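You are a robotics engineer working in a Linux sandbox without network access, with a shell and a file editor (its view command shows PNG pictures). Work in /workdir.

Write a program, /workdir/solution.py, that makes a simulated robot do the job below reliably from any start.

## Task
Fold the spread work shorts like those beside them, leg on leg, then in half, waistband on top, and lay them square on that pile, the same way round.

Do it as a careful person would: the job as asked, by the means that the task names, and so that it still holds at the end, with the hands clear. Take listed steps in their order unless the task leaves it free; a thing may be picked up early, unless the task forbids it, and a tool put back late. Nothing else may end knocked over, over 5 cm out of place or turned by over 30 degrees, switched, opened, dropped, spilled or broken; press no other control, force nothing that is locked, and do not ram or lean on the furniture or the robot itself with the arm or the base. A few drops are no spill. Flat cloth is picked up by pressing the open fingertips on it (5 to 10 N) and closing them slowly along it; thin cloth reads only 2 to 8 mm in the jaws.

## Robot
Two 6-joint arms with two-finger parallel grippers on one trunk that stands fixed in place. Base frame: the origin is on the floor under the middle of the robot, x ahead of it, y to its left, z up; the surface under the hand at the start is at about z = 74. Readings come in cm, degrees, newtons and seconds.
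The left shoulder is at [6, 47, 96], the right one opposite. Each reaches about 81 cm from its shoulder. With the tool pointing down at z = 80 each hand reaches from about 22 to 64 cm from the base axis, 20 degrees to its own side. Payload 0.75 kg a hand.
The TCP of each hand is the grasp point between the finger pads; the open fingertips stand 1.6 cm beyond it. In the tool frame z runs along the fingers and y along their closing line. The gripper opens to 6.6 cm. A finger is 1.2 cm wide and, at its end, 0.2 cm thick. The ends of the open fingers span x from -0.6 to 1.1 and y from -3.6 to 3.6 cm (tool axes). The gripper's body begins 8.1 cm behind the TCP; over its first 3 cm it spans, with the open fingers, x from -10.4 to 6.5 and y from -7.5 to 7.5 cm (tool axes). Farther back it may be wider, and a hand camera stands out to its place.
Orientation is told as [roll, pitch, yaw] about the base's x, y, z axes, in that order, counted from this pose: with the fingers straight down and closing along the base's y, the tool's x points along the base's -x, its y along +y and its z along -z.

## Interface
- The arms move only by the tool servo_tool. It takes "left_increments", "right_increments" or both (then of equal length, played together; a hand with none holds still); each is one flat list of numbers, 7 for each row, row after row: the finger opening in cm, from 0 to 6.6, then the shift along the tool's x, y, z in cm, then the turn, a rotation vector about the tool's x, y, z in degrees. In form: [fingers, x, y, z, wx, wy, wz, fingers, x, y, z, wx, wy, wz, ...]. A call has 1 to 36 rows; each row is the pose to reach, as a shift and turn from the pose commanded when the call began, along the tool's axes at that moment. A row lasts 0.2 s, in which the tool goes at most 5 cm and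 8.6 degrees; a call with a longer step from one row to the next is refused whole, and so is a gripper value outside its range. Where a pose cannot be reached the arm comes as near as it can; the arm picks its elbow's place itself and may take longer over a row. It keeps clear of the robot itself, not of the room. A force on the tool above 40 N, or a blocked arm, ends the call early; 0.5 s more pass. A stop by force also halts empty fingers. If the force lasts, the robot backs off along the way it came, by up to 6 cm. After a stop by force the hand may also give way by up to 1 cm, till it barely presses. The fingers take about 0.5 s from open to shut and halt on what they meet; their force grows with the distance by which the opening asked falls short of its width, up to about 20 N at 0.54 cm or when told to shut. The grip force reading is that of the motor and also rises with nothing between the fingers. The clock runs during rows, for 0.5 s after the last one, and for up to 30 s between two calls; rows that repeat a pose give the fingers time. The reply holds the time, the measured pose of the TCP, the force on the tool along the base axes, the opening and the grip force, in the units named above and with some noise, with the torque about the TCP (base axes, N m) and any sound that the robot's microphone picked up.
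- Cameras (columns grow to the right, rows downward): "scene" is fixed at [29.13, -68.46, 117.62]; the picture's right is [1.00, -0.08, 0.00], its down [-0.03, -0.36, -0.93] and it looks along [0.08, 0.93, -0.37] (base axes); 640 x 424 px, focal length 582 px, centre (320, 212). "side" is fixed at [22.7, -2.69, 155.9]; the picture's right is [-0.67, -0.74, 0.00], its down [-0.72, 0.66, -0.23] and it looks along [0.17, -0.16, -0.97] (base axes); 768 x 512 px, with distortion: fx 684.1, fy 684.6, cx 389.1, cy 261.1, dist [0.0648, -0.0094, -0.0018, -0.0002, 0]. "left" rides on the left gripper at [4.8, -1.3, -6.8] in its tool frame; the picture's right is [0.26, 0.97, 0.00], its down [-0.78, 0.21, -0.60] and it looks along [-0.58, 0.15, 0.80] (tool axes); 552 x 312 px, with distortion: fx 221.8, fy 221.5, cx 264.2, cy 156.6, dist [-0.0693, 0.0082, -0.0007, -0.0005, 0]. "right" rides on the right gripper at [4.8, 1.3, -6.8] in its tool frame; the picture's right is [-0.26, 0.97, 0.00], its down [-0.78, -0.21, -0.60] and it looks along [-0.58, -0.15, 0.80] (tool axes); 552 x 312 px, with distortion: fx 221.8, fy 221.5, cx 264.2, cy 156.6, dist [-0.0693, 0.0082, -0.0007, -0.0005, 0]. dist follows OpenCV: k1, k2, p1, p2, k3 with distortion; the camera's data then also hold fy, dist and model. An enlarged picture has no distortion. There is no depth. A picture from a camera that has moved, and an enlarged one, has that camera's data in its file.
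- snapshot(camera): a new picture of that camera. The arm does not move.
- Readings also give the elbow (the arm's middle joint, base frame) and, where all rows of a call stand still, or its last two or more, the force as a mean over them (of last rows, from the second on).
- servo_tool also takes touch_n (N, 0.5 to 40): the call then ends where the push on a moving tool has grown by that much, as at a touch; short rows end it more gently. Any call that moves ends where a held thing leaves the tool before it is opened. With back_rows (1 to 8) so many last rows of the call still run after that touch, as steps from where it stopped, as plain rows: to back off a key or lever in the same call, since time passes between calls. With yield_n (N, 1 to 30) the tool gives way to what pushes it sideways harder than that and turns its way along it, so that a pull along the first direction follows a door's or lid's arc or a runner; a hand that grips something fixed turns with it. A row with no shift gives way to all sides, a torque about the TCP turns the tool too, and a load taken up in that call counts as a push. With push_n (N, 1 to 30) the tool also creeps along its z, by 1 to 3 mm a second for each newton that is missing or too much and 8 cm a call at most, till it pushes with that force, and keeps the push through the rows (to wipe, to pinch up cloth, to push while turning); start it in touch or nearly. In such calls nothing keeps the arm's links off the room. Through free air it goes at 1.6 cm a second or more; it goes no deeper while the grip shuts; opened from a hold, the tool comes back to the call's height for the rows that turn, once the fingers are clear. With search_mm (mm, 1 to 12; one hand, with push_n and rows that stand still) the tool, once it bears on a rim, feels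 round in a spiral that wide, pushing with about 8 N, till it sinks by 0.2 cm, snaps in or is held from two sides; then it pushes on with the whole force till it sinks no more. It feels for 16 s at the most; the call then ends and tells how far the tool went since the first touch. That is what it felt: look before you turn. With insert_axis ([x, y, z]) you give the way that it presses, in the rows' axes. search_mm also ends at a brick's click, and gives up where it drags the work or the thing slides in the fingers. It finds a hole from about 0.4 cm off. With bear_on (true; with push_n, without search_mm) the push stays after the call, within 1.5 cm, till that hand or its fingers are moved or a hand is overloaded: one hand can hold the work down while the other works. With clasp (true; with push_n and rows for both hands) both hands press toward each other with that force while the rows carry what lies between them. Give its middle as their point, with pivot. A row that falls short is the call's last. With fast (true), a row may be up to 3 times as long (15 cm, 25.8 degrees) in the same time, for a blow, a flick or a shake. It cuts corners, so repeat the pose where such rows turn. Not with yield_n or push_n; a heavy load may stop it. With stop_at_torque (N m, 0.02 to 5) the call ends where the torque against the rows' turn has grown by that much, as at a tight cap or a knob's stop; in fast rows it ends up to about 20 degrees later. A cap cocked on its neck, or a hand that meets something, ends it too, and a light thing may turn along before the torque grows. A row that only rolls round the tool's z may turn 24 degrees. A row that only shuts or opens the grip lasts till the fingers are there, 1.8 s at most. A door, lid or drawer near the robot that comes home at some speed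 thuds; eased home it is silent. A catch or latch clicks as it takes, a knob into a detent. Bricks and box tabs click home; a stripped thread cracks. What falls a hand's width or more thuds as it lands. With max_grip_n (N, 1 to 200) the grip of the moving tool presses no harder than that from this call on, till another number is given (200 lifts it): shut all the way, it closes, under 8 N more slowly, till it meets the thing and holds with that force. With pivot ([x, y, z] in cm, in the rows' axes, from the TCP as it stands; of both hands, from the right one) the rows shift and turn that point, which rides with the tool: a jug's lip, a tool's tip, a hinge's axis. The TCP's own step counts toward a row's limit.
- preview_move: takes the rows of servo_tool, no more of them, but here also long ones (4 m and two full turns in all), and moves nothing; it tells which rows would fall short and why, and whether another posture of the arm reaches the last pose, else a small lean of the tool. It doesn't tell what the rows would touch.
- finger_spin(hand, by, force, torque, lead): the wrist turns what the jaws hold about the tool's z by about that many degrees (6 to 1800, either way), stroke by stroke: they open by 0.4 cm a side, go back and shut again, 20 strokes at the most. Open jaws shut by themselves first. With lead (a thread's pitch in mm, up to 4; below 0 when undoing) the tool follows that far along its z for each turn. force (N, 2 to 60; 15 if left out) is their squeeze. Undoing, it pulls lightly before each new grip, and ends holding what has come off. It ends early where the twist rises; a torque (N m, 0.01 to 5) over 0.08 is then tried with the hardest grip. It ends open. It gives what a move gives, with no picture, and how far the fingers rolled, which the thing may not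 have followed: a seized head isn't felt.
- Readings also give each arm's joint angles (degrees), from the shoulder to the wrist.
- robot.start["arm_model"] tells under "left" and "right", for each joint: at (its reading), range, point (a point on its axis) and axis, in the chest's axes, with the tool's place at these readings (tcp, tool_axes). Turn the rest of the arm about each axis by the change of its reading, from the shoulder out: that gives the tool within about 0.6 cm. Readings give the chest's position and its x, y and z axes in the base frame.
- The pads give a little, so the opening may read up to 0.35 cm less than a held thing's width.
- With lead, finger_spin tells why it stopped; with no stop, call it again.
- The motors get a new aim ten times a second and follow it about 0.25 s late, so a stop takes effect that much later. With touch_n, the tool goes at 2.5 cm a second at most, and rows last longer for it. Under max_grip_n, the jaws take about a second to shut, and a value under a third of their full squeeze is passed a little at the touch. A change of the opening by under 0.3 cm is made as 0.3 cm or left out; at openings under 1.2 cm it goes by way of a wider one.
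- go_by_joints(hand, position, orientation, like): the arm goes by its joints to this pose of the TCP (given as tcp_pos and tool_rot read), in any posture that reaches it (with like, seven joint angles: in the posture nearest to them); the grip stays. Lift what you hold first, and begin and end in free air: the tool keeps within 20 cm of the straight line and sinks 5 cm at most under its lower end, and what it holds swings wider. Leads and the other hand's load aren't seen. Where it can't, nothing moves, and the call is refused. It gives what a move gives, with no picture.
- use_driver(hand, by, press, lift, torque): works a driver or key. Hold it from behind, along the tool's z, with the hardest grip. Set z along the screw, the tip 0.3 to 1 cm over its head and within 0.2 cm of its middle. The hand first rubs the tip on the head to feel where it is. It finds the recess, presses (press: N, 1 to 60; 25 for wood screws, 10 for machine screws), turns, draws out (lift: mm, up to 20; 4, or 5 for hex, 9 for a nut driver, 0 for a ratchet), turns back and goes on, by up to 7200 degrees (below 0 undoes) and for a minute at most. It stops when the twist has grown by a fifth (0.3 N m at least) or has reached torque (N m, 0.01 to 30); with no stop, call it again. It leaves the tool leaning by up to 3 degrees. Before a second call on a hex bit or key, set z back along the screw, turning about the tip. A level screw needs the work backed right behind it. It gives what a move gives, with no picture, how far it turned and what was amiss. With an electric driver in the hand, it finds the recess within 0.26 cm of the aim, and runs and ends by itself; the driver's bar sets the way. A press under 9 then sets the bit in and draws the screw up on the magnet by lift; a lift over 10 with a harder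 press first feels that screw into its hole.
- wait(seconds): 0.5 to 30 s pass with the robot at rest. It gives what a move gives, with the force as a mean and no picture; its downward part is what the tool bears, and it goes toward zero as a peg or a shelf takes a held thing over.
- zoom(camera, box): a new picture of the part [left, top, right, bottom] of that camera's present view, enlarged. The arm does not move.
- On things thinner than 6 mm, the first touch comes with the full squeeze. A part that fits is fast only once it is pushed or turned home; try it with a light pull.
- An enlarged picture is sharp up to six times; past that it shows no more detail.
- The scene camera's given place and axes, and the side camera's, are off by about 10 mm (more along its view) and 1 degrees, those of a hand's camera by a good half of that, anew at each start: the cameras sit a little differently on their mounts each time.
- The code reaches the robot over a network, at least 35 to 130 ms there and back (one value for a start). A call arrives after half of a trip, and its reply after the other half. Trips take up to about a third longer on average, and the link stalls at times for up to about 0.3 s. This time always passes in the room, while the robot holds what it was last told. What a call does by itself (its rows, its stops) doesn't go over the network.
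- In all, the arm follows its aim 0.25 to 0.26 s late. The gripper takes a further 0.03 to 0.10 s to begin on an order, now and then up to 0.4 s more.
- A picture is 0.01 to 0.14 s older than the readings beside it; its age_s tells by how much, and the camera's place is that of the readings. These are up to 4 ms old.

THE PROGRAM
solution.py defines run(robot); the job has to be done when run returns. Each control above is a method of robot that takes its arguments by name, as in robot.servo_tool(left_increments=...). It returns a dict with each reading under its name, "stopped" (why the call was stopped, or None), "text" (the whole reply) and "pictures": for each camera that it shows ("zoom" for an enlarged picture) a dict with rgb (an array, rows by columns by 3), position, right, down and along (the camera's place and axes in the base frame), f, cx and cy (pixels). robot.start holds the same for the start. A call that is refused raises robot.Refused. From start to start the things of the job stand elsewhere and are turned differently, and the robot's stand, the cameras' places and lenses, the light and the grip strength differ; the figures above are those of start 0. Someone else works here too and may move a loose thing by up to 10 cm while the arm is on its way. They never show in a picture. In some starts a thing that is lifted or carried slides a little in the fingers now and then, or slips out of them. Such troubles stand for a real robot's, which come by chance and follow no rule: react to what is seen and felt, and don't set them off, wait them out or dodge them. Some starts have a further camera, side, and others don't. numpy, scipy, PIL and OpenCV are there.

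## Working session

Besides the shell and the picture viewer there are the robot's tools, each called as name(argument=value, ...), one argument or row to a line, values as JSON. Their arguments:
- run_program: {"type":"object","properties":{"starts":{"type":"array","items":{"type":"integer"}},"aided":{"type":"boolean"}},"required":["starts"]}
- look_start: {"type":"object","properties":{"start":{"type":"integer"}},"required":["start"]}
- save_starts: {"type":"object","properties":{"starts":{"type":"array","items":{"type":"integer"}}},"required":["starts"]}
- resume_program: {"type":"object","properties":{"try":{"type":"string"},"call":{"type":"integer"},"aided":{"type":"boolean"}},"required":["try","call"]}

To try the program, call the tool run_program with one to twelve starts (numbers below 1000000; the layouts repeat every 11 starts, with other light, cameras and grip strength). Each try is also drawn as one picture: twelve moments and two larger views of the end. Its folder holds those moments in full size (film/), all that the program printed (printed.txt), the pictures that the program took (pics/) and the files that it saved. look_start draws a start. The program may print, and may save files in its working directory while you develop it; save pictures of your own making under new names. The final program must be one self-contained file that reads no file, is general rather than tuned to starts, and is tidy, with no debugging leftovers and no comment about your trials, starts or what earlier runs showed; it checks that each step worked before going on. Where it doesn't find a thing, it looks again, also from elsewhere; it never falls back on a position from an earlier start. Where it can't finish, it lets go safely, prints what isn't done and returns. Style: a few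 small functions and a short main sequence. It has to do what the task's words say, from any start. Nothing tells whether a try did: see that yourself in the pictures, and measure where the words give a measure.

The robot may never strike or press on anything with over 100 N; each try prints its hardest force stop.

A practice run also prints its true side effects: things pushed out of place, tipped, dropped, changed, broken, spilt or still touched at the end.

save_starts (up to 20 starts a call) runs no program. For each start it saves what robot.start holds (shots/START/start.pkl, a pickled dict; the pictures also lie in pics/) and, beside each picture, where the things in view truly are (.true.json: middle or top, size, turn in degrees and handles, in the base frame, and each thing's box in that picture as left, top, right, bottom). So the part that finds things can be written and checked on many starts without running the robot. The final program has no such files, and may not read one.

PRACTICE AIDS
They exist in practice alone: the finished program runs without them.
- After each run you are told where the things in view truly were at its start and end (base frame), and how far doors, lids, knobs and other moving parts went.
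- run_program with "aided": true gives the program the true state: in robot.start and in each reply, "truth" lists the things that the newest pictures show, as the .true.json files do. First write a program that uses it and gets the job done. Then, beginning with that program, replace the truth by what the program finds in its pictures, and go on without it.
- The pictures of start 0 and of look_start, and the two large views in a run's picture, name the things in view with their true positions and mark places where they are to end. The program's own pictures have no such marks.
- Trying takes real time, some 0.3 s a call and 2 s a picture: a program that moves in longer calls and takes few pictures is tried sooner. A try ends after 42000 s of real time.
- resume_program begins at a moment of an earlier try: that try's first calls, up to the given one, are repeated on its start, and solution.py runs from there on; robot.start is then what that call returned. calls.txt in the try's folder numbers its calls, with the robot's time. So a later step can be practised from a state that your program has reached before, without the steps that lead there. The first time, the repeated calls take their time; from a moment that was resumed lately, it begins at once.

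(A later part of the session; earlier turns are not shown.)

View /workdir/view/s.png

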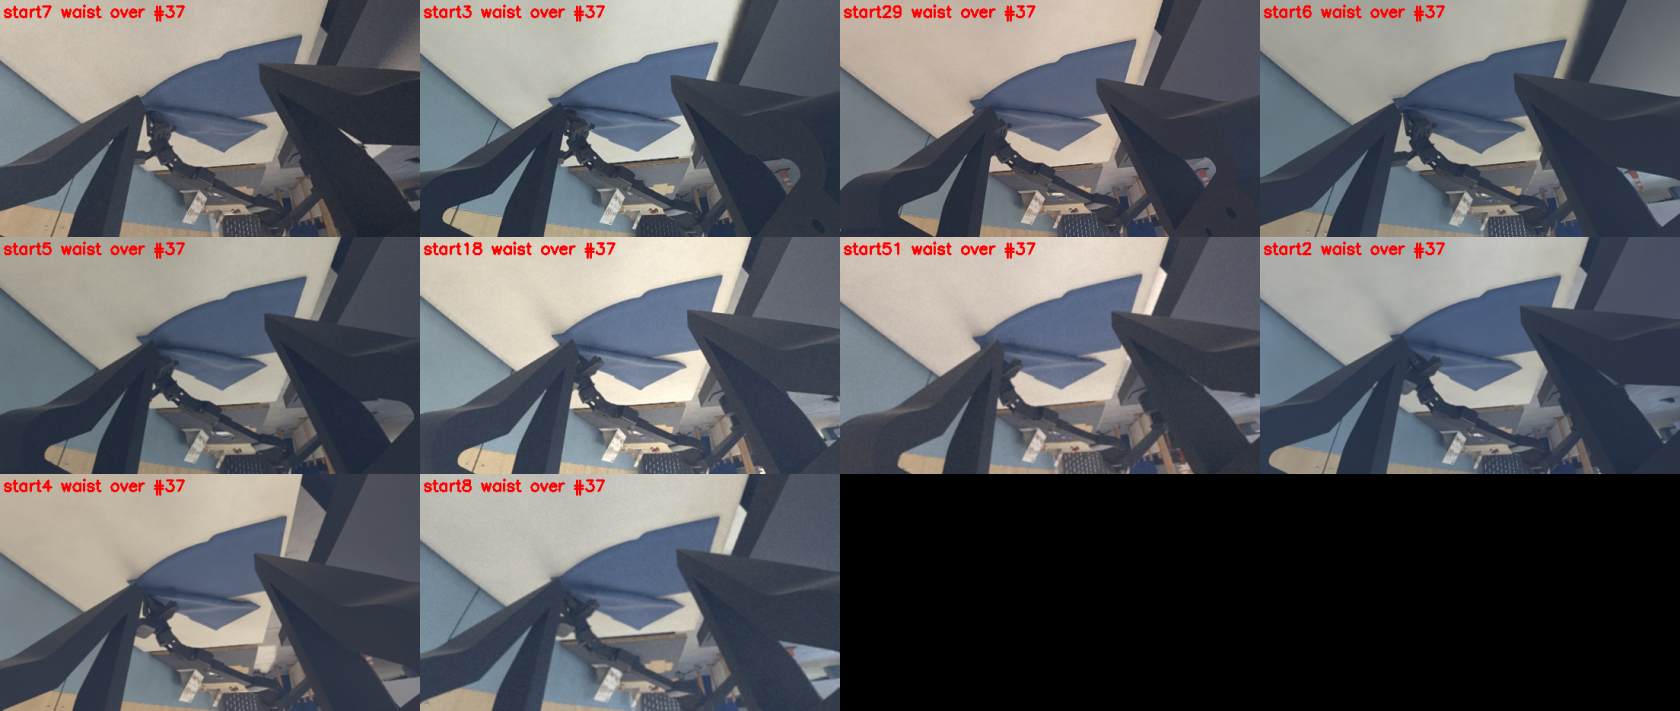

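```bash
cd /workdir && ls && ls dev && cat dev/p_geo.py dev/p_vis.py
```

```text
dev
mont.py
pics
runs
shots
solution.py
start0
view
build.py
dbg.py
drag0.py
drag1.py
e1.py
e10.py
e2.py
e3.py
e4.py
e5.py
e6.py
e7.py
e8.py
e9.py
errs.pkl
geo.py
lib0.py
lib1.py
lib2.py
lib3.py
lib4.py
mock.py
mock2.py
p_drag.py
p_geo.py
p_mot.py
p_vis.py
pics.py
raw.py
sheet.py
t1.py
t2.py
t3.py
t4.py
tops.py
tpl_pts.pkl
tv.py
v.py
vis0.py
"""Fold the spread shorts leg on leg and in half, and lay them square on the pile.

Lengths are cm and angles degrees. A point on the table is a complex number x + iy. A hand's
pose is (place of the fingertips, tool axes), as they truly are in the base frame.
"""
from typing import NamedTuple

import cv2
import numpy as np
from scipy.optimize import least_squares
from scipy.spatial import cKDTree
from scipy.spatial.transform import Rotation

HANDS = ("left", "right")
SHOULDER = {"left": np.array([6., 47., 96.]), "right": np.array([6., -47., 96.])}
UPPER_ARM, FOREARM, WRIST_TO_TIP, TCP_TO_TIP = 30.6, 30., 21.6, 1.6
DOWN, UP = np.diag([-1., 1., -1.]), np.array([0., 0., 1.])
OPEN = 6.6
TABLE_Z, CLOTH_Z, PILE_Z = 74., 74.3, 77.2


class Trouble(Exception):
    """A step could not be done."""


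# ---------------------------------------------------------------- geometry

def unit(angle):
    return np.exp(1j * np.radians(angle))


def heading(direction):
    return np.degrees(np.angle(direction))


def wrap(angle, period=360):
    return (angle + period / 2) % period - period / 2


def xyz(point, z=0.):
    return np.array([point.real, point.imag, z])


def plan(place):
    return place[..., 0] + 1j * place[..., 1]


def rotation(vector):
    return cv2.Rodrigues(np.radians(vector))[0]


def turn_of(matrix):
    return Rotation.from_matrix(matrix).as_rotvec(degrees=True)


class Frame(NamedTuple):
    """Where a thing lies on the table; called with one of its own points, it gives that point's place."""
    origin: complex
    angle: float

    def __call__(self, point):
        return self.origin + unit(self.angle) * point

    def own(self, point):
        return (point - self.origin) / unit(self.angle)


def tool(yaw, lean=0., toward=0.):
    """Tool axes with the fingers pointing down and then leaning toward a heading."""
    return rotation(xyz(-1j * unit(toward)) * lean) @ rotation(UP * yaw) @ DOWN


def outward(hand, point):
    return heading(point - plan(SHOULDER[hand]))


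def slack(hand, tip, axes):
    """How much farther from its shoulder the wrist could go."""
    wrist = tip - WRIST_TO_TIP * axes[:, 2] - SHOULDER[hand]
    if wrist[2] > 9:
        return UPPER_ARM + FOREARM - .2 - np.linalg.norm(wrist)
    return UPPER_ARM - .4 + np.sqrt(max(0., FOREARM ** 2 - (4.6 - wrist[2]) ** 2)) - abs(plan(wrist))


def reach(hand, point, z, yaw, lean=0., level=False):
    """A pose at this point that leans away from the shoulder no more than it has to.

    With level, it leans so that both fingertips stay at the same height.
    """
    toward = outward(hand, point)
    if level:
        toward += wrap(yaw - toward, 180)
    tip, leans = xyz(point, z), np.arange(lean, 66., 5.)
    room = np.maximum.accumulate([slack(hand, tip, tool(yaw, each, toward)) for each in leans])
    lean = np.interp(min(2., room[-1] - .3), room, leans)
    return tip - xyz(unit(toward)) * max(0., 1.2 - room[-1]), tool(yaw, lean, toward)


def viewpoint(hand, point, z, target):
    """A pose at this point whose camera sees the target between the open fingers."""
    toward = heading(target - point)
    lean = np.degrees(np.arctan2(abs(target - point) + 5, z + 8 - TABLE_Z)) - 24
    return xyz(point, z), tool(toward + (-14 if hand == "left" else 14), lean, toward)


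def joint_twists(hand, tip, axes):
    """Turn and shift of the fingertips (rows) for one degree of each of the arm's joints (columns)."""
    shoulder, wrist = SHOULDER[hand], tip - WRIST_TO_TIP * axes[:, 2]
    span = np.linalg.norm(wrist - shoulder)
    along, hinge = (wrist - shoulder) / span, xyz(1j * unit(outward(hand, plan(wrist))))
    foot = (span ** 2 + UPPER_ARM ** 2 - FOREARM ** 2) / (2 * span)
    elbow = shoulder + foot * along + np.sqrt(max(0., UPPER_ARM ** 2 - foot ** 2)) * np.cross(along, hinge)
    forearm = (wrist - elbow) / FOREARM
    bend = np.cross(forearm, axes[:, 2])
    pins = np.array([UP, hinge, hinge, forearm, bend / max(np.linalg.norm(bend), .1), axes[:, 2]])
    return np.vstack([pins.T, np.radians(np.cross(pins, tip - [shoulder, shoulder, elbow, wrist, wrist, wrist])).T])

# ---------------------------------------------------------------- seeing

def colours(rgb):
    """For each pixel: how blue it is beside the pale table, whether it is cloth, whether it is table."""
    image = cv2.GaussianBlur(rgb.astype(np.float32), (0, 0), .8)
    warm = image[..., 0] - .5 * image[..., 2]
    r, g, b = cv2.split(image / np.median(image[warm > .8 * np.percentile(warm, 95)], 0))
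    cloth = ((b - r > .245) & (b - g > .17 * (b + .15))).astype(np.uint8)
    return b - r, cv2.morphologyEx(cloth, cv2.MORPH_OPEN, np.ones((3, 3))), (b - r < .11) & (r > .55)


def sample(image, pixels):
    return cv2.remap(np.float32(image), np.float32(pixels.real), np.float32(pixels.imag), cv2.INTER_LINEAR)


def cloth_edges(rgb):
    """Pixels where cloth borders on the table, and the outward direction at each."""
    blue, cloth, table = colours(rgb)
    dark = (blue > .15).astype(np.uint8)
    contours = [c[::3, 0] for c in cv2.findContours(dark, cv2.RETR_LIST, cv2.CHAIN_APPROX_NONE)[0] if len(c) > 40]
    column, row = np.vstack(contours + [[0, 0]]).T
    down, right = np.gradient(-cv2.GaussianBlur(np.float32(dark), (0, 0), 2))
    pixels, out = column + 1j * row, unit(heading(right[row, column] + 1j * down[row, column]))

    def across(image, steps):
        return sample(image, pixels[:, None] + out[:, None] * np.array(steps))

    good = (across(cloth, [-3, -5, -7]).sum(1) > 1.5) & (across(table, [4, 6]).sum(1) > .9)
    ramp = across(blue, np.arange(-3, 4.01, .25))
    ramp = np.clip((ramp - ramp[:, -1:]) / np.maximum(ramp[:, :1] - ramp[:, -1:], .1), 0, 1)
    return (pixels + out * (.25 * ramp.sum(1) - 3.125))[good], out[good]


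class View:
    """A picture from a hand's camera with the cloth edges in it."""

    def __init__(self, hand, picture, pose, errors):
        self.hand, self.picture, self.pose, self.errors = hand, picture, pose, errors
        self.twists = joint_twists(hand, *pose)
        self.lens = np.array([[picture["f"], 0, picture["cx"] - .5],
                              [0, picture.get("fy", picture["f"]), picture["cy"] - .5], [0, 0, 1]])
        self.dist = np.array(picture.get("dist", np.zeros(5)), float)
        pixels, out = cloth_edges(picture["rgb"])
        self.rays, self.outer_rays = self.ray(pixels), self.ray(pixels + out)

    def ray(self, pixels):
        rays = np.ones((len(pixels), 3))
        if len(pixels):
            rays[:, :2] = cv2.undistortPoints(np.c_[pixels.real, pixels.imag][:, None], self.lens, self.dist)[:, 0]
        return rays

    def camera(self):
        """The camera's true place and axes, given the errors of the joints and of its mount."""
        (tip, axes), error = self.pose, self.errors[self.hand]
        twist = self.twists @ error[:6] + np.r_[axes @ error[6:9], axes @ error[9:]]
        turn = rotation(twist[:3])
        place = tip + twist[3:] + turn @ (self.picture["position"] - tip)
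        return place, turn @ np.array([self.picture[name] for name in ("right", "down", "along")]).T

    def ground(self, rays, z):
        place, axes = self.camera()
        rays = rays @ axes.T
        return plan(place) + plan(rays) * (z - place[2]) / np.minimum(rays[:, 2], -1e-3)

    def pixels(self, points, z):
        place, axes = self.camera()
        seen = (np.c_[points.real, points.imag, np.broadcast_to(z, points.shape)] - place) @ axes
        seen[:, 2] = np.maximum(seen[:, 2], .5 * abs(plan(seen)))
        return plan(cv2.projectPoints(seen, np.zeros(3), np.zeros(3), self.lens, self.dist)[0][:, 0])

    def edges(self, z):
        """The edges, taken to lie at height z: their points, outward normals and uncertainty."""
        points = self.ground(self.rays, z)
        step = self.ground(self.outer_rays, z) - points
        along = self.ground(self.rays + np.cross(UP, self.outer_rays - self.rays), z) - points
        normals = 1j * unit(heading(along))
        width = (step / normals).real
        return points, normals * np.sign(width), np.hypot(.7 * width, .15)


def edges_of(views, z):
    return [np.concatenate(part) for part in zip(*(view.edges(z) for view in views))]


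class Outline:
    """A thing's border as close points with outward normals, from its corners in clockwise order."""

    def __init__(self, corners, z=CLOTH_Z, closed=True):
        corners = np.array(corners, complex)
        sides = list(zip(corners, np.roll(corners, -1)))[:None if closed else -1]
        runs = [(a + (b - a) * s, 1j * (b - a) / abs(b - a))
                for a, b in sides for s in np.arange(.1, abs(b - a), .25) / abs(b - a)]
        (self.points, self.normals), self.corners, self.z = np.array(runs).T, corners, z
        self.tree = cKDTree(self.key(self.points, self.normals))

    @staticmethod
    def key(points, normals):
        return np.c_[points.real, points.imag, 1.5 * normals.real, 1.5 * normals.imag]

    def pair(self, frame, points, normals, gate):
        """Which of the edge points belong to this outline, and to which of its points."""
        normals = normals / unit(frame.angle)
        index = self.tree.query(self.key(frame.own(points), normals))[1]
        good = (abs(frame.own(points) - self.points[index]) < gate) & ((normals / self.normals[index]).real > .8)
        return good, index[good]

    def misfit(self, frame, points, index):
        return ((frame.own(points) - self.points[index]) / self.normals[index]).real


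def vote(views, outline, guess, radius, swing):
    """The rough frame, near the guess, in which most of the seen edges lie on the outline."""
    points, normals, doubt = edges_of(views, outline.z)
    keep = np.unique(np.round(points[doubt < .8] / 1.5), return_index=True)[1]
    points, normals = points[doubt < .8][keep], normals[doubt < .8][keep]
    bins = np.arange(-radius - .75, radius + 1.5, 1.5)
    best = (0, guess)
    for angle in guess.angle + np.arange(-swing, swing + 1, 4):
        seen, own = np.nonzero((normals[:, None] / (outline.normals[::4] * unit(angle))).real > .95)
        shifts = points[seen] - outline.points[::4][own] * unit(angle) - guess.origin
        votes = cv2.GaussianBlur(np.histogram2d(shifts.real, shifts.imag, bins)[0], (0, 0), .9)
        i, j = np.unravel_index(votes.argmax(), votes.shape)
        if votes[i, j] > best[0]:
            best = (votes[i, j], Frame(guess.origin + complex(bins[i] + .75, bins[j] + .75), angle))
    return best[1]


def align(views, outline, frame, gates=(3., 2., 1.2, 1.)):
    """Fit the outline to the seen edges; gives its frame and the share of it that was seen there."""
    points, normals, doubt = edges_of(views, outline.z)
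    for gate in gates:
        good, index = outline.pair(frame, points, normals, gate)
        for _ in range(3):
            miss = outline.misfit(frame, points[good], index)
            weight = 1 / np.hypot(doubt[good], miss * 1.5 / gate)
            normal, arm = outline.normals[index], outline.points[index]
            rows = np.c_[normal.real, normal.imag, np.radians((1j * arm / normal).real)] * weight[:, None]
            x, y, angle = np.linalg.solve(rows.T @ rows + np.diag([1, 1, .1]), rows.T @ (miss * weight))
            frame = Frame(frame(complex(x, y)), frame.angle + angle)
    return frame, len(np.unique(index // 8)) / (len(outline.points) / 8)


def find(views, outline, guess, radius=12., swing=16):
    return align(views, outline, vote(views, outline, guess, radius, swing))


def calibrate(views, outline, frame, errors):
    """Fit the arms' joint and camera errors so that all views show the outline in one place."""
    spread = np.tile([1., .7, .7, 2.5, 2., 1.7, .45, .45, .45, .4, .4, .4], 2)

    def take(x):
        errors.update(left=x[:12].copy(), right=x[12:24].copy())
        return Frame(complex(x[24], x[25]), x[26])

    def residuals(x):
        placed = take(x)
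        points = np.concatenate([view.ground(view.rays, outline.z) for view in views])[good]
        return np.r_[outline.misfit(placed, points, index) * weight, x[:24] / spread]

    x = np.r_[np.zeros(24), frame.origin.real, frame.origin.imag, frame.angle]
    for gate in (7., 5., 3.5, 2.5, 1.5, 1., .8):
        frame = take(x)
        points, normals, doubt = edges_of(views, outline.z)
        good, index = outline.pair(frame, points, normals, gate * (doubt < .8))
        weight = .3 / np.hypot(doubt[good], outline.misfit(frame, points[good], index) * 1.5 / gate) / max(1, gate)
        x = least_squares(residuals, x, max_nfev=3).x
    frame = take(x)
    points, normals, doubt = edges_of(views, outline.z)
    near, close = (outline.pair(frame, points, normals, gate * (doubt < .8))[0] for gate in (3., .7))
    return frame, close.sum() / max(near.sum(), 1)


# The left half of the spread shorts from crotch to waist: x runs from the hems to the waistband.
HALF = np.array([19, 18.2 + 1.1j, 16.3 + 1.9j, .1 + 3.6j, 31.7j, 16.8 + 30.4j, 19.2 + 28.7j, 23.9 + 28.3j,
                 29.8 + 26.7j, 35.5 + 24.5j, 40 + 22.3j, 43.8 + 20.1j, 48 + 19.7j, 47.8])
HEM, WAIST = HALF[4], HALF[12]
SPREAD = Outline(np.r_[HALF, HALF[-2:0:-1].conj()])
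```

```bash
cd /workdir && cat dev/p_mot.py dev/p_drag.py dev/dbg.py
```

```text
# ---------------------------------------------------------------- moving

def sagged(hand, pose, sign):
    """Where the soft joints bring a commanded pose (sign 1), or the command that ends at a pose (-1)."""
    tip, axes = pose
    arm = plan(tip - SHOULDER[hand])
    out = arm / abs(arm)
    return tip - sign * xyz(out * .02 * (abs(arm) - 20), .022 * (abs(arm) - 20)), rotation(xyz(1j * out) * sign) @ axes


def within_reach(hand, place, axes):
    """The TCP command, drawn in toward the shoulder if the arm is too short for it."""
    short = .3 - slack(hand, place + TCP_TO_TIP * axes[:, 2], axes)
    return place - xyz(unit(outward(hand, plan(place)))) * max(0., 1.2 * short), axes


def raised(pose, shift):
    return pose[0] + (UP * shift if np.isscalar(shift) else shift), pose[1]


class Rig:
    """The robot, with its readings and commands corrected for the errors of its joints."""

    def __init__(self, robot):
        self.robot, self.reading = robot, robot.start
        self.errors = {hand: np.zeros(12) for hand in HANDS}
        self.opening = dict.fromkeys(HANDS, OPEN)
        self.pressed = dict.fromkeys(HANDS, 0.)

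    def read_pose(self, hand):
        axes = Rotation.from_euler("xyz", self.reading[hand + "_tool_rot"], degrees=True).as_matrix() @ DOWN
        return self.reading[hand + "_tcp_pos"] + TCP_TO_TIP * axes[:, 2], axes

    def corrected(self, hand, pose, sign):
        twist = sign * joint_twists(hand, *pose) @ self.errors[hand][:6]
        return pose[0] + twist[3:], rotation(twist[:3]) @ pose[1]

    def pose(self, hand):
        return self.corrected(hand, self.read_pose(hand), 1)

    def point(self, hand):
        return plan(self.pose(hand)[0])

    def gap(self, hand):
        return self.reading[hand + "_finger_gap"]

    def command(self, hand, pose):
        """The TCP command that brings the fingertips to this pose."""
        tip, axes = sagged(hand, self.corrected(hand, pose, -1), -1)
        return tip - TCP_TO_TIP * axes[:, 2], axes

    def rows(self, ways, step):
        """Each hand's commands, from the present one on, cut into rows that the arms can follow together."""
        rows = {}
        for hand in ways:
            place, axes = self.command(hand, self.pose(hand))
            rows[hand] = [(place + self.pressed[hand] * axes[:, 2], axes, self.opening[hand])]
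        for k in range(max(map(len, ways.values()))):
            legs = {}
            for hand, way in ways.items():
                goal, (place, axes, opening) = way[min(k, len(way) - 1)], rows[hand][-1]
                to_place, to_axes = within_reach(hand, *self.command(hand, goal[:2]))
                legs[hand] = place, axes, to_place - place, turn_of(to_axes @ axes.T), (*goal[2:], opening)[0]
            count = int(max(max(np.linalg.norm(leg[2]) / step, np.linalg.norm(leg[3]) / 8) for leg in legs.values())) + 1
            for hand, (place, axes, shift, turn, opening) in legs.items():
                rows[hand] += [(*within_reach(hand, place + shift * s, rotation(turn * s) @ axes), opening)
                               for s in np.arange(1, count + 1) / count]
        return rows

    def move(self, step=4.3, push=None, **ways):
        """Lead hands through lists of poses, each with a finger opening if that is to change.

        With push, the fingertips press on what is under them. Tells whether the move ran to its end.
        """
        if push:
            self.pressed.update(dict.fromkeys(ways, 0.))
        rows = self.rows(ways, step)
        for first in range(0, max(map(len, rows.values())) - 1, 36):
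            call = {"push_n": push} if push else {}
            for hand, ((start, frame, _), *rest) in ((hand, rows[hand][first:first + 37]) for hand in ways):
                call[hand + "_increments"] = [float(value) for place, axes, opening in rest for value in
                                              (opening, *frame.T @ (place - start), *turn_of(frame.T @ axes))]
                self.opening[hand] = rest[-1][2]
            self.reading = self.robot.servo_tool(**call)
            whole = not self.reading["stopped"] and "short by" not in self.reading["text"]
            self.pressed.update(dict.fromkeys(ways, 1.2 if push and whole else 0.))
            if not whole:
                return False
        return True

    def settle(self, **goals):
        """Take up what is left between the hands and their goals."""
        for _ in range(2):
            if all(np.linalg.norm(self.pose(hand)[0] - goal[0]) < .4 for hand, goal in goals.items()):
                return
            self.move(**{hand: [goal] for hand, goal in goals.items()})

    def look(self, hand, box=None):
        if box:
            picture = self.robot.zoom(camera=hand, box=box)["pictures"]["zoom"]
        else:
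            picture = self.robot.snapshot(camera=hand)["pictures"][hand]
        return View(hand, picture, self.read_pose(hand), self.errors)


def touch_down(rig, spots, opening):
    """Bring open fingertips just over their spots; gives the poses from which they creep onto them."""
    hover = {hand: raised(spot, 1.4) for hand, spot in spots.items()}
    ways = {}
    for hand, spot in spots.items():
        tip, axes = rig.pose(hand)
        ways[hand] = [(xyz(plan(tip), max(tip[2], spot[0][2] + 6)), axes, opening),
                      raised(spot, 6), raised(spot, 3.5), raised(spot, 2.2)]
    rig.move(**ways)
    rig.move(**{hand: [pose] for hand, pose in hover.items()})
    return {hand: (tip - axes[:, 2] * (rig.pose(hand)[0][2] - tip[2]) / -axes[2, 2], axes)
            for hand, (tip, axes) in spots.items()}


def pinch(rig, spots, opening, push, drift=0j):
    """Press the open fingertips on the cloth and close them along it, shifting by drift meanwhile."""
    starts = touch_down(rig, spots, opening)
    closing = np.r_[np.zeros(5), np.linspace(0, 1, 7), 1, 1]
    rig.move(push=push, **{hand: [(*raised(start, xyz(drift * s)), opening * (1 - s)) for s in closing]
                           for hand, start in starts.items()})
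    for _ in range(2):
        if max(map(rig.gap, spots)) > 1.2:
            rig.move(push=push, **{hand: [(*rig.pose(hand), rig.gap(hand) * s) for s in (1, 1, .6, .3, 0, 0, 0)]
                                   for hand in spots})

# ---------------------------------------------------------------- dragging

FOLD, GRASP_Y = 20., 25.8
PILE_SIZE = 27.8 + 31.7j


def bearing_points():
    """Where the folded shorts bear on their ground, from the corner by which they are dragged."""
    grid = (np.arange(1.5, 48, 3)[:, None] + 1j * np.arange(1.5, 32, 3)).ravel()
    border = np.float32(np.c_[HALF.real, HALF.imag])
    grid = np.array([p for p in grid if cv2.pointPolygonTest(border, (p.real, p.imag), False) > 0])
    return abs(grid.real - FOLD) - 1.5 + 1j * (GRASP_Y - grid.imag)


BEARING = bearing_points()


def trail(paths, angle, pile):
    """The heading in which the packet ends when its corner is led along each of these paths.

    At each step it turns so that friction takes the least work; the pile holds harder than the table.
    """
    angles = np.full(len(paths), float(angle))
    load = 1 + np.tanh((abs(BEARING) - 10) / 3)
    for here, there in zip(paths.T[:-1], paths.T[1:]):
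        move, turn = (there - here)[:, None], np.zeros(len(paths))
        for _ in range(6):
            arms = BEARING * unit(angles + np.degrees(turn) / 2)[:, None]
            over = pile.own(arms + (here + there)[:, None] / 2)
            on_pile = (1 + np.tanh((PILE_SIZE.real / 2 + 1 - abs(over.real)) / 2)) * \
                      (1 + np.tanh((PILE_SIZE.imag / 2 + 1 - abs(over.imag)) / 2))
            drag = load * (1 + 1.1 * on_pile) / (abs(move + 1j * turn[:, None] * arms) + .05 * abs(move) + 1e-6)
            turn = -(drag * (move / (1j * arms)).real * abs(arms) ** 2).sum(1) / (drag * abs(arms) ** 2).sum(1)
        angles += np.degrees(turn)
    return angles


def polyline(stops, step=3.):
    """Close points along lines through these stops; each stop may be an array of choices."""
    stops = np.broadcast_arrays(*map(np.atleast_1d, stops))
    legs = [np.linspace(a, b, int(abs(b - a).max() / step) + 2)[1:] for a, b in zip(stops[:-1], stops[1:])]
    return np.vstack([stops[0]] + legs).T


def best_stop(before, choices, goal, angle, pile):
    """Among choices along a line, the stop on the way to the goal that leaves the packet square to the pile."""
    misses = trail(polyline([*before, choices, goal]), angle, pile) - pile.angle
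    fine = np.linspace(0, len(choices) - 1, 100)
    misses, choices = (np.interp(fine, np.arange(len(choices)), values) for values in (misses, choices))
    best = np.argmin(abs(misses) + .15 * abs(choices - choices[50]))
    return choices[best], misses[best]

import pickle, time
np.set_printoptions(precision=1, suppress=True, linewidth=200)
LOG = open('log.txt', 'w', buffering=1); SHOTS = []
def log(*a): print(*[np.round(x, 1) if isinstance(x, (complex, float)) else x for x in a], file=LOG)
class Spy:
    def __init__(s, r): s.r = r; s.start = r.start; s.Refused = r.Refused; s.tag = ''; s.truth = r.start.get('truth'); s.last = r.start; s.rig = None; s.n = 1
    def keep(s, r, cam, key):
        s.n += 1; s.truth = r.get('truth')
        SHOTS.append(dict(tag=s.tag, cam=cam, zoom=key == 'zoom', pic=r['pictures'][key], state={k: v for k, v in s.last.items() if k not in ('pictures', 'truth')}, truth=s.truth, errors={h: e.copy() for h, e in s.rig.errors.items()}, call=s.n)); return r
    def snapshot(s, camera): return s.keep(s.r.snapshot(camera=camera), camera, camera)
    def zoom(s, camera, box): return s.keep(s.r.zoom(camera=camera, box=box), camera, 'zoom')
    def servo_tool(s, **k):
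        s.n += 1; t = s.last['t']; s.last = l = s.r.servo_tool(**k); s.rig.reading = l
        extra = [x for x in l['text'].split('\n') if not x.startswith(('left_', 'right_', 't:', 'chest')) and 'joints allow' not in x]
        out = f"  #{s.n} t={l['t']:.1f} ({l['t']-t:.1f})"
        for h in HANDS:
            if h + '_increments' in k: out += f" n={len(k[h+'_increments'])//7} {h[0].upper()} {s.rig.pose(h)[0]} rot={np.round(l[h+'_tool_rot']).astype(int)} F={np.round(l[h+'_ft_force']).astype(int)} gap={l[h+'_finger_gap']}"
        log(out, 'push' if 'push_n' in k else '', extra or ''); return l
def dump(): pickle.dump(SHOTS, open('shots.pkl', 'wb'))
def true_shorts(spy):
    T = [t for t in spy.truth or [] if 'own_corners' in t]
    return T[0] if T else None
```

```bash
cd /workdir && cat dev/e10.py dev/build.py
```

```text
SURVEY = [(30 + 26j, 112, 46 + 10j), (48 + 40j, 104, 42 + 8j), (28 + 20j, 92, 50 + 16j), (54 + 24j, 97, 50 + 2j), (36 + 44j, 96, 52 + 22j)]
VAR = {  # waist pinch, hem pinch, push at fold
    7: (0, 0, 10), 18: (2, 2, 10), 29: (1, 1, 7), 51: (2, 2, 14), 1: (1, 1, 10), 2: (2, 2, 7), 3: (0, 1, 14), 4: (2, 2, 10), 6: (1, 0, 10), 8: (3, 3, 10), 10: (3, 3, 14), 5: (1, 2, 7)}
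def run(robot):
    sid = start_id(robot); log('start', sid); spy = Spy(robot); rig = spy.rig = Rig(spy)
    try: main(rig, spy, sid)
    finally: dump()
def main(rig, spy, sid):
    vw, vh, vp = VAR[sid]; log('variants', vw, vh, vp)
    C0 = plan(np.array(true_shorts(spy)['own_corners'])); T0 = Frame((C0[0] + C0[1]) / 2, heading(C0[2] + C0[3] - C0[0] - C0[1]))
    spy.tag = 'survey'; views = [rig.look(h) for h in HANDS]
    for p, z, t in SURVEY:
        rig.move(left=[viewpoint('left', p, z, t)], right=[viewpoint('right', p.conjugate(), z, t.conjugate())]); views += [rig.look(h) for h in HANDS]
    S, q = calibrate(views, SPREAD, vote(views, SPREAD, Frame(23, 0), 30, 32), rig.errors); log('calib', S, q, T0, rig.errors)
    conv = lambda p: S(T0.own(p))
    def see(tag, hands=HANDS, side=True):
        spy.tag = tag; C = None
        for c in list(hands) + ['side'] * side:
            spy.snapshot(c); C = true_shorts(spy) or C
        if C is None: return log(tag, 'no truth')
        log(tag, {k: v for k, v in C.items() if k not in ('name', 'box')}); return conv(plan(np.array(C['own_corners'] + [C['neck']])))
    spot = S(23.5 + 18j)
    rig.move(left=[reach('left', spot, 86, -60)], right=[viewpoint('right', 26 - 52j, 108, 46 - 50j)]); spy.tag = 'pile'; spy.snapshot('right')
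    P = max((t for t in spy.truth if 'own_corners' not in t), key=lambda t: t['centre'][2]); log('pile', P)
    pile = Frame(conv(complex(*P['centre'][:2])), P['yaw'] + 90 + S.angle - T0.angle)
    rig.move(right=[viewpoint('right', pile(-9), 106, pile(0))]); spy.snapshot('right')
    # slide
    tip, axes = touch_down(rig, {'left': reach('left', spot, TABLE_Z, -60, level=True)}, OPEN)['left']
    d = complex(max(21.8, S.origin.real - 5.), 28.5) - S.origin
    rig.move(push=4, step=2.8, left=[(tip, axes)] * 6 + [(tip + xyz(d), axes)])
    watch = viewpoint('right', 42 - 20j, 104, 47 + 8j)
    rig.move(left=[raised(rig.pose('left'), 8), viewpoint('left', 43 + 42j, 100, 56 + 36j)], right=[rig.pose('right'), watch])
    C = see('shifted'); th = heading(C[4] - (C[0] + C[1]) / 2); e = unit(th)
    def nip(corner, inward, opening):
        c = corner + inward * opening / 2; a = outward('left', c); yaw = a + wrap(heading(inward) - 90 - a, 180)
        tip, axes = max((reach('left', c + inward * k * opening / 2, TABLE_Z, yaw, level=True) for k in (0, 1)), key=lambda p: p[1][2, 2])
        pinch(rig, {'left': (xyz(c, TABLE_Z), axes)}, opening, 7, inward * opening / 2); return yaw
    def arc(goal, yaw0, yaw1, height, z):
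        p0 = rig.point('left'); T = np.linspace(0, np.pi, 17)[1:]; Sx = (1 - np.cos(T)) / 2
        way = [reach('left', p0 + (goal - p0) * s, TABLE_Z + .5 + (z - TABLE_Z) * s + height * np.sin(t), yaw0 + (yaw1 - yaw0) * s) for t, s in zip(T, Sx)]
        rig.move(left=way); end = reach('left', goal, z, yaw1); log('goal', end[0]); rig.settle(left=end); return end
    if vw < 2:
        i = e * (-.6 - .8j); g, k = ((4.5, 1.8), (3.2, 1.3))[vw]; yaw = nip(C[3] + i * k, i, g); C = see('nipped', ['right'], False)
        end = arc(C[2] + e * (-.6 + .8j) * (g + k) + e * .7, yaw, -28, 12, 77.3)
    else:
        g, k = ((4., 1.2), (3., 1.0))[vw - 2]; yaw = nip(C[3] + e * complex(-1.1, -k), -e * unit(22), g); C = see('nipped', ['right'], False)
        end = arc(C[2] + e * complex(-g * .93 - .2, k + 2 + g * .37), yaw, -70, 12, 77.5)
    see('waist over', ['right'])
    rig.move(left=[(*end, 4)] * 2 + [(*raised(end, 3), OPEN), raised(end, np.array([-2, 2, 9])), viewpoint('left', 36 + 40j, 100, 47 + 40j)])
    C = see('first')
    if vh < 2:
        i = unit(th - 100); g, k = ((4.5, 2.), (3.2, 1.3))[vh]; yaw = nip(C[0] + i * k, i, g); C = see('nipped', ['right'], False)
        end = arc(C[1] + e * (.555 + .83j) * (g + k), yaw, -15, 16, 76.8)
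    else:
        i = unit(th - 52); g, k = ((4., 1.2), (3., 1.0))[vh - 2]; yaw = nip(C[0] + i * complex(1, -k), i, g) ; C = see('nipped', ['right'], False); log('yaw', yaw)
        end = arc(C[1] + e * complex(1 + g, k + 2.3), yaw, yaw + 40, 16, 77.8)
    see('hem over', ['right'])
    if vh < 2:
        low = 75.6 - end[0][2]; s = e * (-.15 - 1j)
        way = [(*end, OPEN)] * 2 + [raised(end, xyz(s * 2.5 * k, low * min(1, k / 2))) for k in range(1, 5)] + [raised(end, xyz(s * 10 + 1, 8))]
    else: way = [(*end, 4)] * 2 + [(*raised(end, 3), OPEN), raised(end, 9)]
    rig.move(left=way + [viewpoint('left', 36 + 30j, 102, 47 + 16j)])
    C = see('leg on leg', HANDS + ('scene',))
    th = heading(C[2] - C[1]) - 14.1; F = Frame(C[1] + 31.7j * unit(th), th); W = GRASP_Y - 3.8
    def pair(a, angle, z, w, level=False):
        return dict(left=reach('left', a, z, angle - 90, 25, level), right=reach('right', a - 1j * w * unit(angle), z, angle + 90, 10, level))
    def both(poses, **k): rig.move(**{h: [p[h] for p in poses] for h in HANDS}, **k)
    A = F(FOLD - 3.8j); both([pair(A, th, 88, W, True)])
    pinch(rig, pair(A, th, TABLE_Z + .3, W, True), OPEN, vp); see('fold nipped', [])
    for ks in ((1, 2), (3, 4, 5), (6, 7, 8, 9)): both([pair(A + k * 1.4 * unit(th), th, 75 + 3.2 * k, W + .6) for k in ks])
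    see('lifted', ['scene'])
    A0, A1 = 62 + 14j, 35 + 14j
    both([pair(A0, 0, 103, W + .6)] * 2, step=3)
    both([pair(A0 + (A1 - A0) * s, 0, 77.5 + 25.5 * max(0, 1 - s / .92), W + .6) for s in np.linspace(0, 1, 19)[1:]])
    here = rig.pose('left')
    rig.move(left=[(*here, 4)] * 3 + [(*raised(here, 3), OPEN), raised(here, 9), viewpoint('left', 40 + 22j, 102, 48 + 2j)])
    C = see('laid', HANDS + ('scene',)); B = rig.point('right'); neck = C[4] - B
    angle = heading(C[4] - C[2]) - 90; neck /= unit(angle); log('packet', angle, 'neck', neck, 'corners', (C[:4] - B) / unit(angle))
    centre = complex((neck.real - 1) / 2, (neck.imag + .8 + min(((C[:2] - B) / unit(angle)).imag)) / 2); goal = pile(-centre); log('centre', centre, 'goal', goal, pile)
    def drag(stops, angle, z=81., left=None):
        path = polyline([rig.point('right')] + stops, 2.6)[0]; z0 = rig.pose('right')[0][2]; end = trail(path[None], angle, pile)[0]; way = []
        for k in range(1, len(path)):
            angle = trail(path[None, k - 1:k + 1], angle, pile)[0]; way.append(reach('right', path[k], z + (z0 - z) * max(0, 1 - k / 3), angle + 90, 10))
        ways = dict(right=way)
        if left:
            p0, R0 = rig.pose('left'); w = turn_of(left[1] @ R0.T); ways['left'] = [(p0 + (left[0] - p0) * s, rotation(w * s) @ R0) for s in np.linspace(0, 1, len(way) + 1)[1:]]
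        rig.move(**ways); log('predicted', end, 'to', stops[-1]); return end
    def check(tag, guess):
        spy.tag = tag; v = rig.look('left'); c = v.pixels(np.array([pile(4 + 5j)]), 77.)[0]
        spy.zoom('left', [int(max(0, c.real - 130)), int(max(0, c.imag - 80)), int(min(552, c.real + 130)), int(min(312, c.imag + 80))])
        C = see(tag, ['left', 'right'], False)
        if C is None: return guess
        a = guess + wrap(heading((C[4] - rig.point('right')) / neck) - guess); log('CHECK', rig.point('right'), 'angle', a, 'guess', guess, 'dist', abs(C[4] - rig.point('right')), 'waist', heading(C[4] - C[2]) - 90); return a
    via = B + 12 * unit(-58); Q = goal + 40 * unit(pile.angle + np.linspace(15, 50, 8)); s0 = plan(SHOULDER['right']); Q = s0 + (Q - s0) * np.minimum(1, 69 / abs(Q - s0))
    t = time.process_time(); Q, miss = best_stop([B, via], Q, goal, angle, pile); log('Q', Q, miss, time.process_time() - t)
    post = viewpoint('left', 44 - 3j if pile.origin.imag > -50 else 40 - 10j, 113, pile(3 + 4j))
    angle = check('drag Q', drag([via, Q], angle, left=post))
    for share in (.35, .5, .5):
        B = rig.point('right'); d = goal - B; M = B + d * share + 1j * d * np.linspace(-.45, .45, 7) * (share / .5); M = s0 + (M - s0) * np.minimum(1, 69 / abs(M - s0)); M = np.maximum(M.real, 26) + 1j * M.imag
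        M, miss = best_stop([B], M, goal, angle, pile); log('M', M, 'off', ((M - B) / d).imag * abs(d), 'miss', miss)
        angle = check('drag M', drag([M], angle))
    end = trail(polyline([rig.point('right'), goal]), angle, pile)[0]; goal = pile.origin - centre * unit(end)
    angle = drag([goal], angle, 80.); last = reach('right', goal, 79.5, angle + 90, 10); rig.settle(right=last); check('arrived', angle)
    here = rig.pose('right')
    rig.move(right=[(*here, 3.5)] * 3 + [(*raised(here, 3), OPEN), raised(here, 10), viewpoint('right', pile(-9), 106, pile(0))])
    def report(tag):
        C = check(tag, angle); C = see(tag, ['right'], False); T = true_shorts(spy)
        log('RESULT', np.round(pile.own(C), 1), 'rect', np.round(pile.own(conv(plan(np.array(T['corners'])))), 1), 'top', T['top_z']); return C
    C = report('end')
    a = C[2] + unit(pile.angle) * (-2.5 + 7j); b = a - 10j * unit(pile.angle); yaw = pile.angle
    tip, axes = touch_down(rig, {'right': reach('right', a, 78.3, yaw, level=True)}, 2.)['right']
    rig.move(push=2, step=1.5, right=[(tip, axes)] * 4 + [(tip + xyz(b - a), axes)])
    rig.move(right=[(*raised(rig.pose('right'), 10), OPEN), viewpoint('right', pile(-9), 106, pile(0))]); report('ironed')
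import sys, pickle, glob, os
ids={}
for d in glob.glob('/workdir/shots/*'):
    s=pickle.load(open(d+'/start.pkl','rb')); ids[int(os.path.basename(d))]=[round(float(v),1) for v in s['pictures']['side']['position']]
src=''.join(open('/workdir/dev/'+f).read()+'\n' for f in sys.argv[1:])
src+=f'''
IDS={ids}
def start_id(robot):
    p=robot.snapshot(camera='side')['pictures']['side']['position']
    return min(IDS,key=lambda k: np.linalg.norm(np.array(IDS[k])-p))
'''
open('/workdir/solution.py','w').write(src); compile(src,'s','exec')
```

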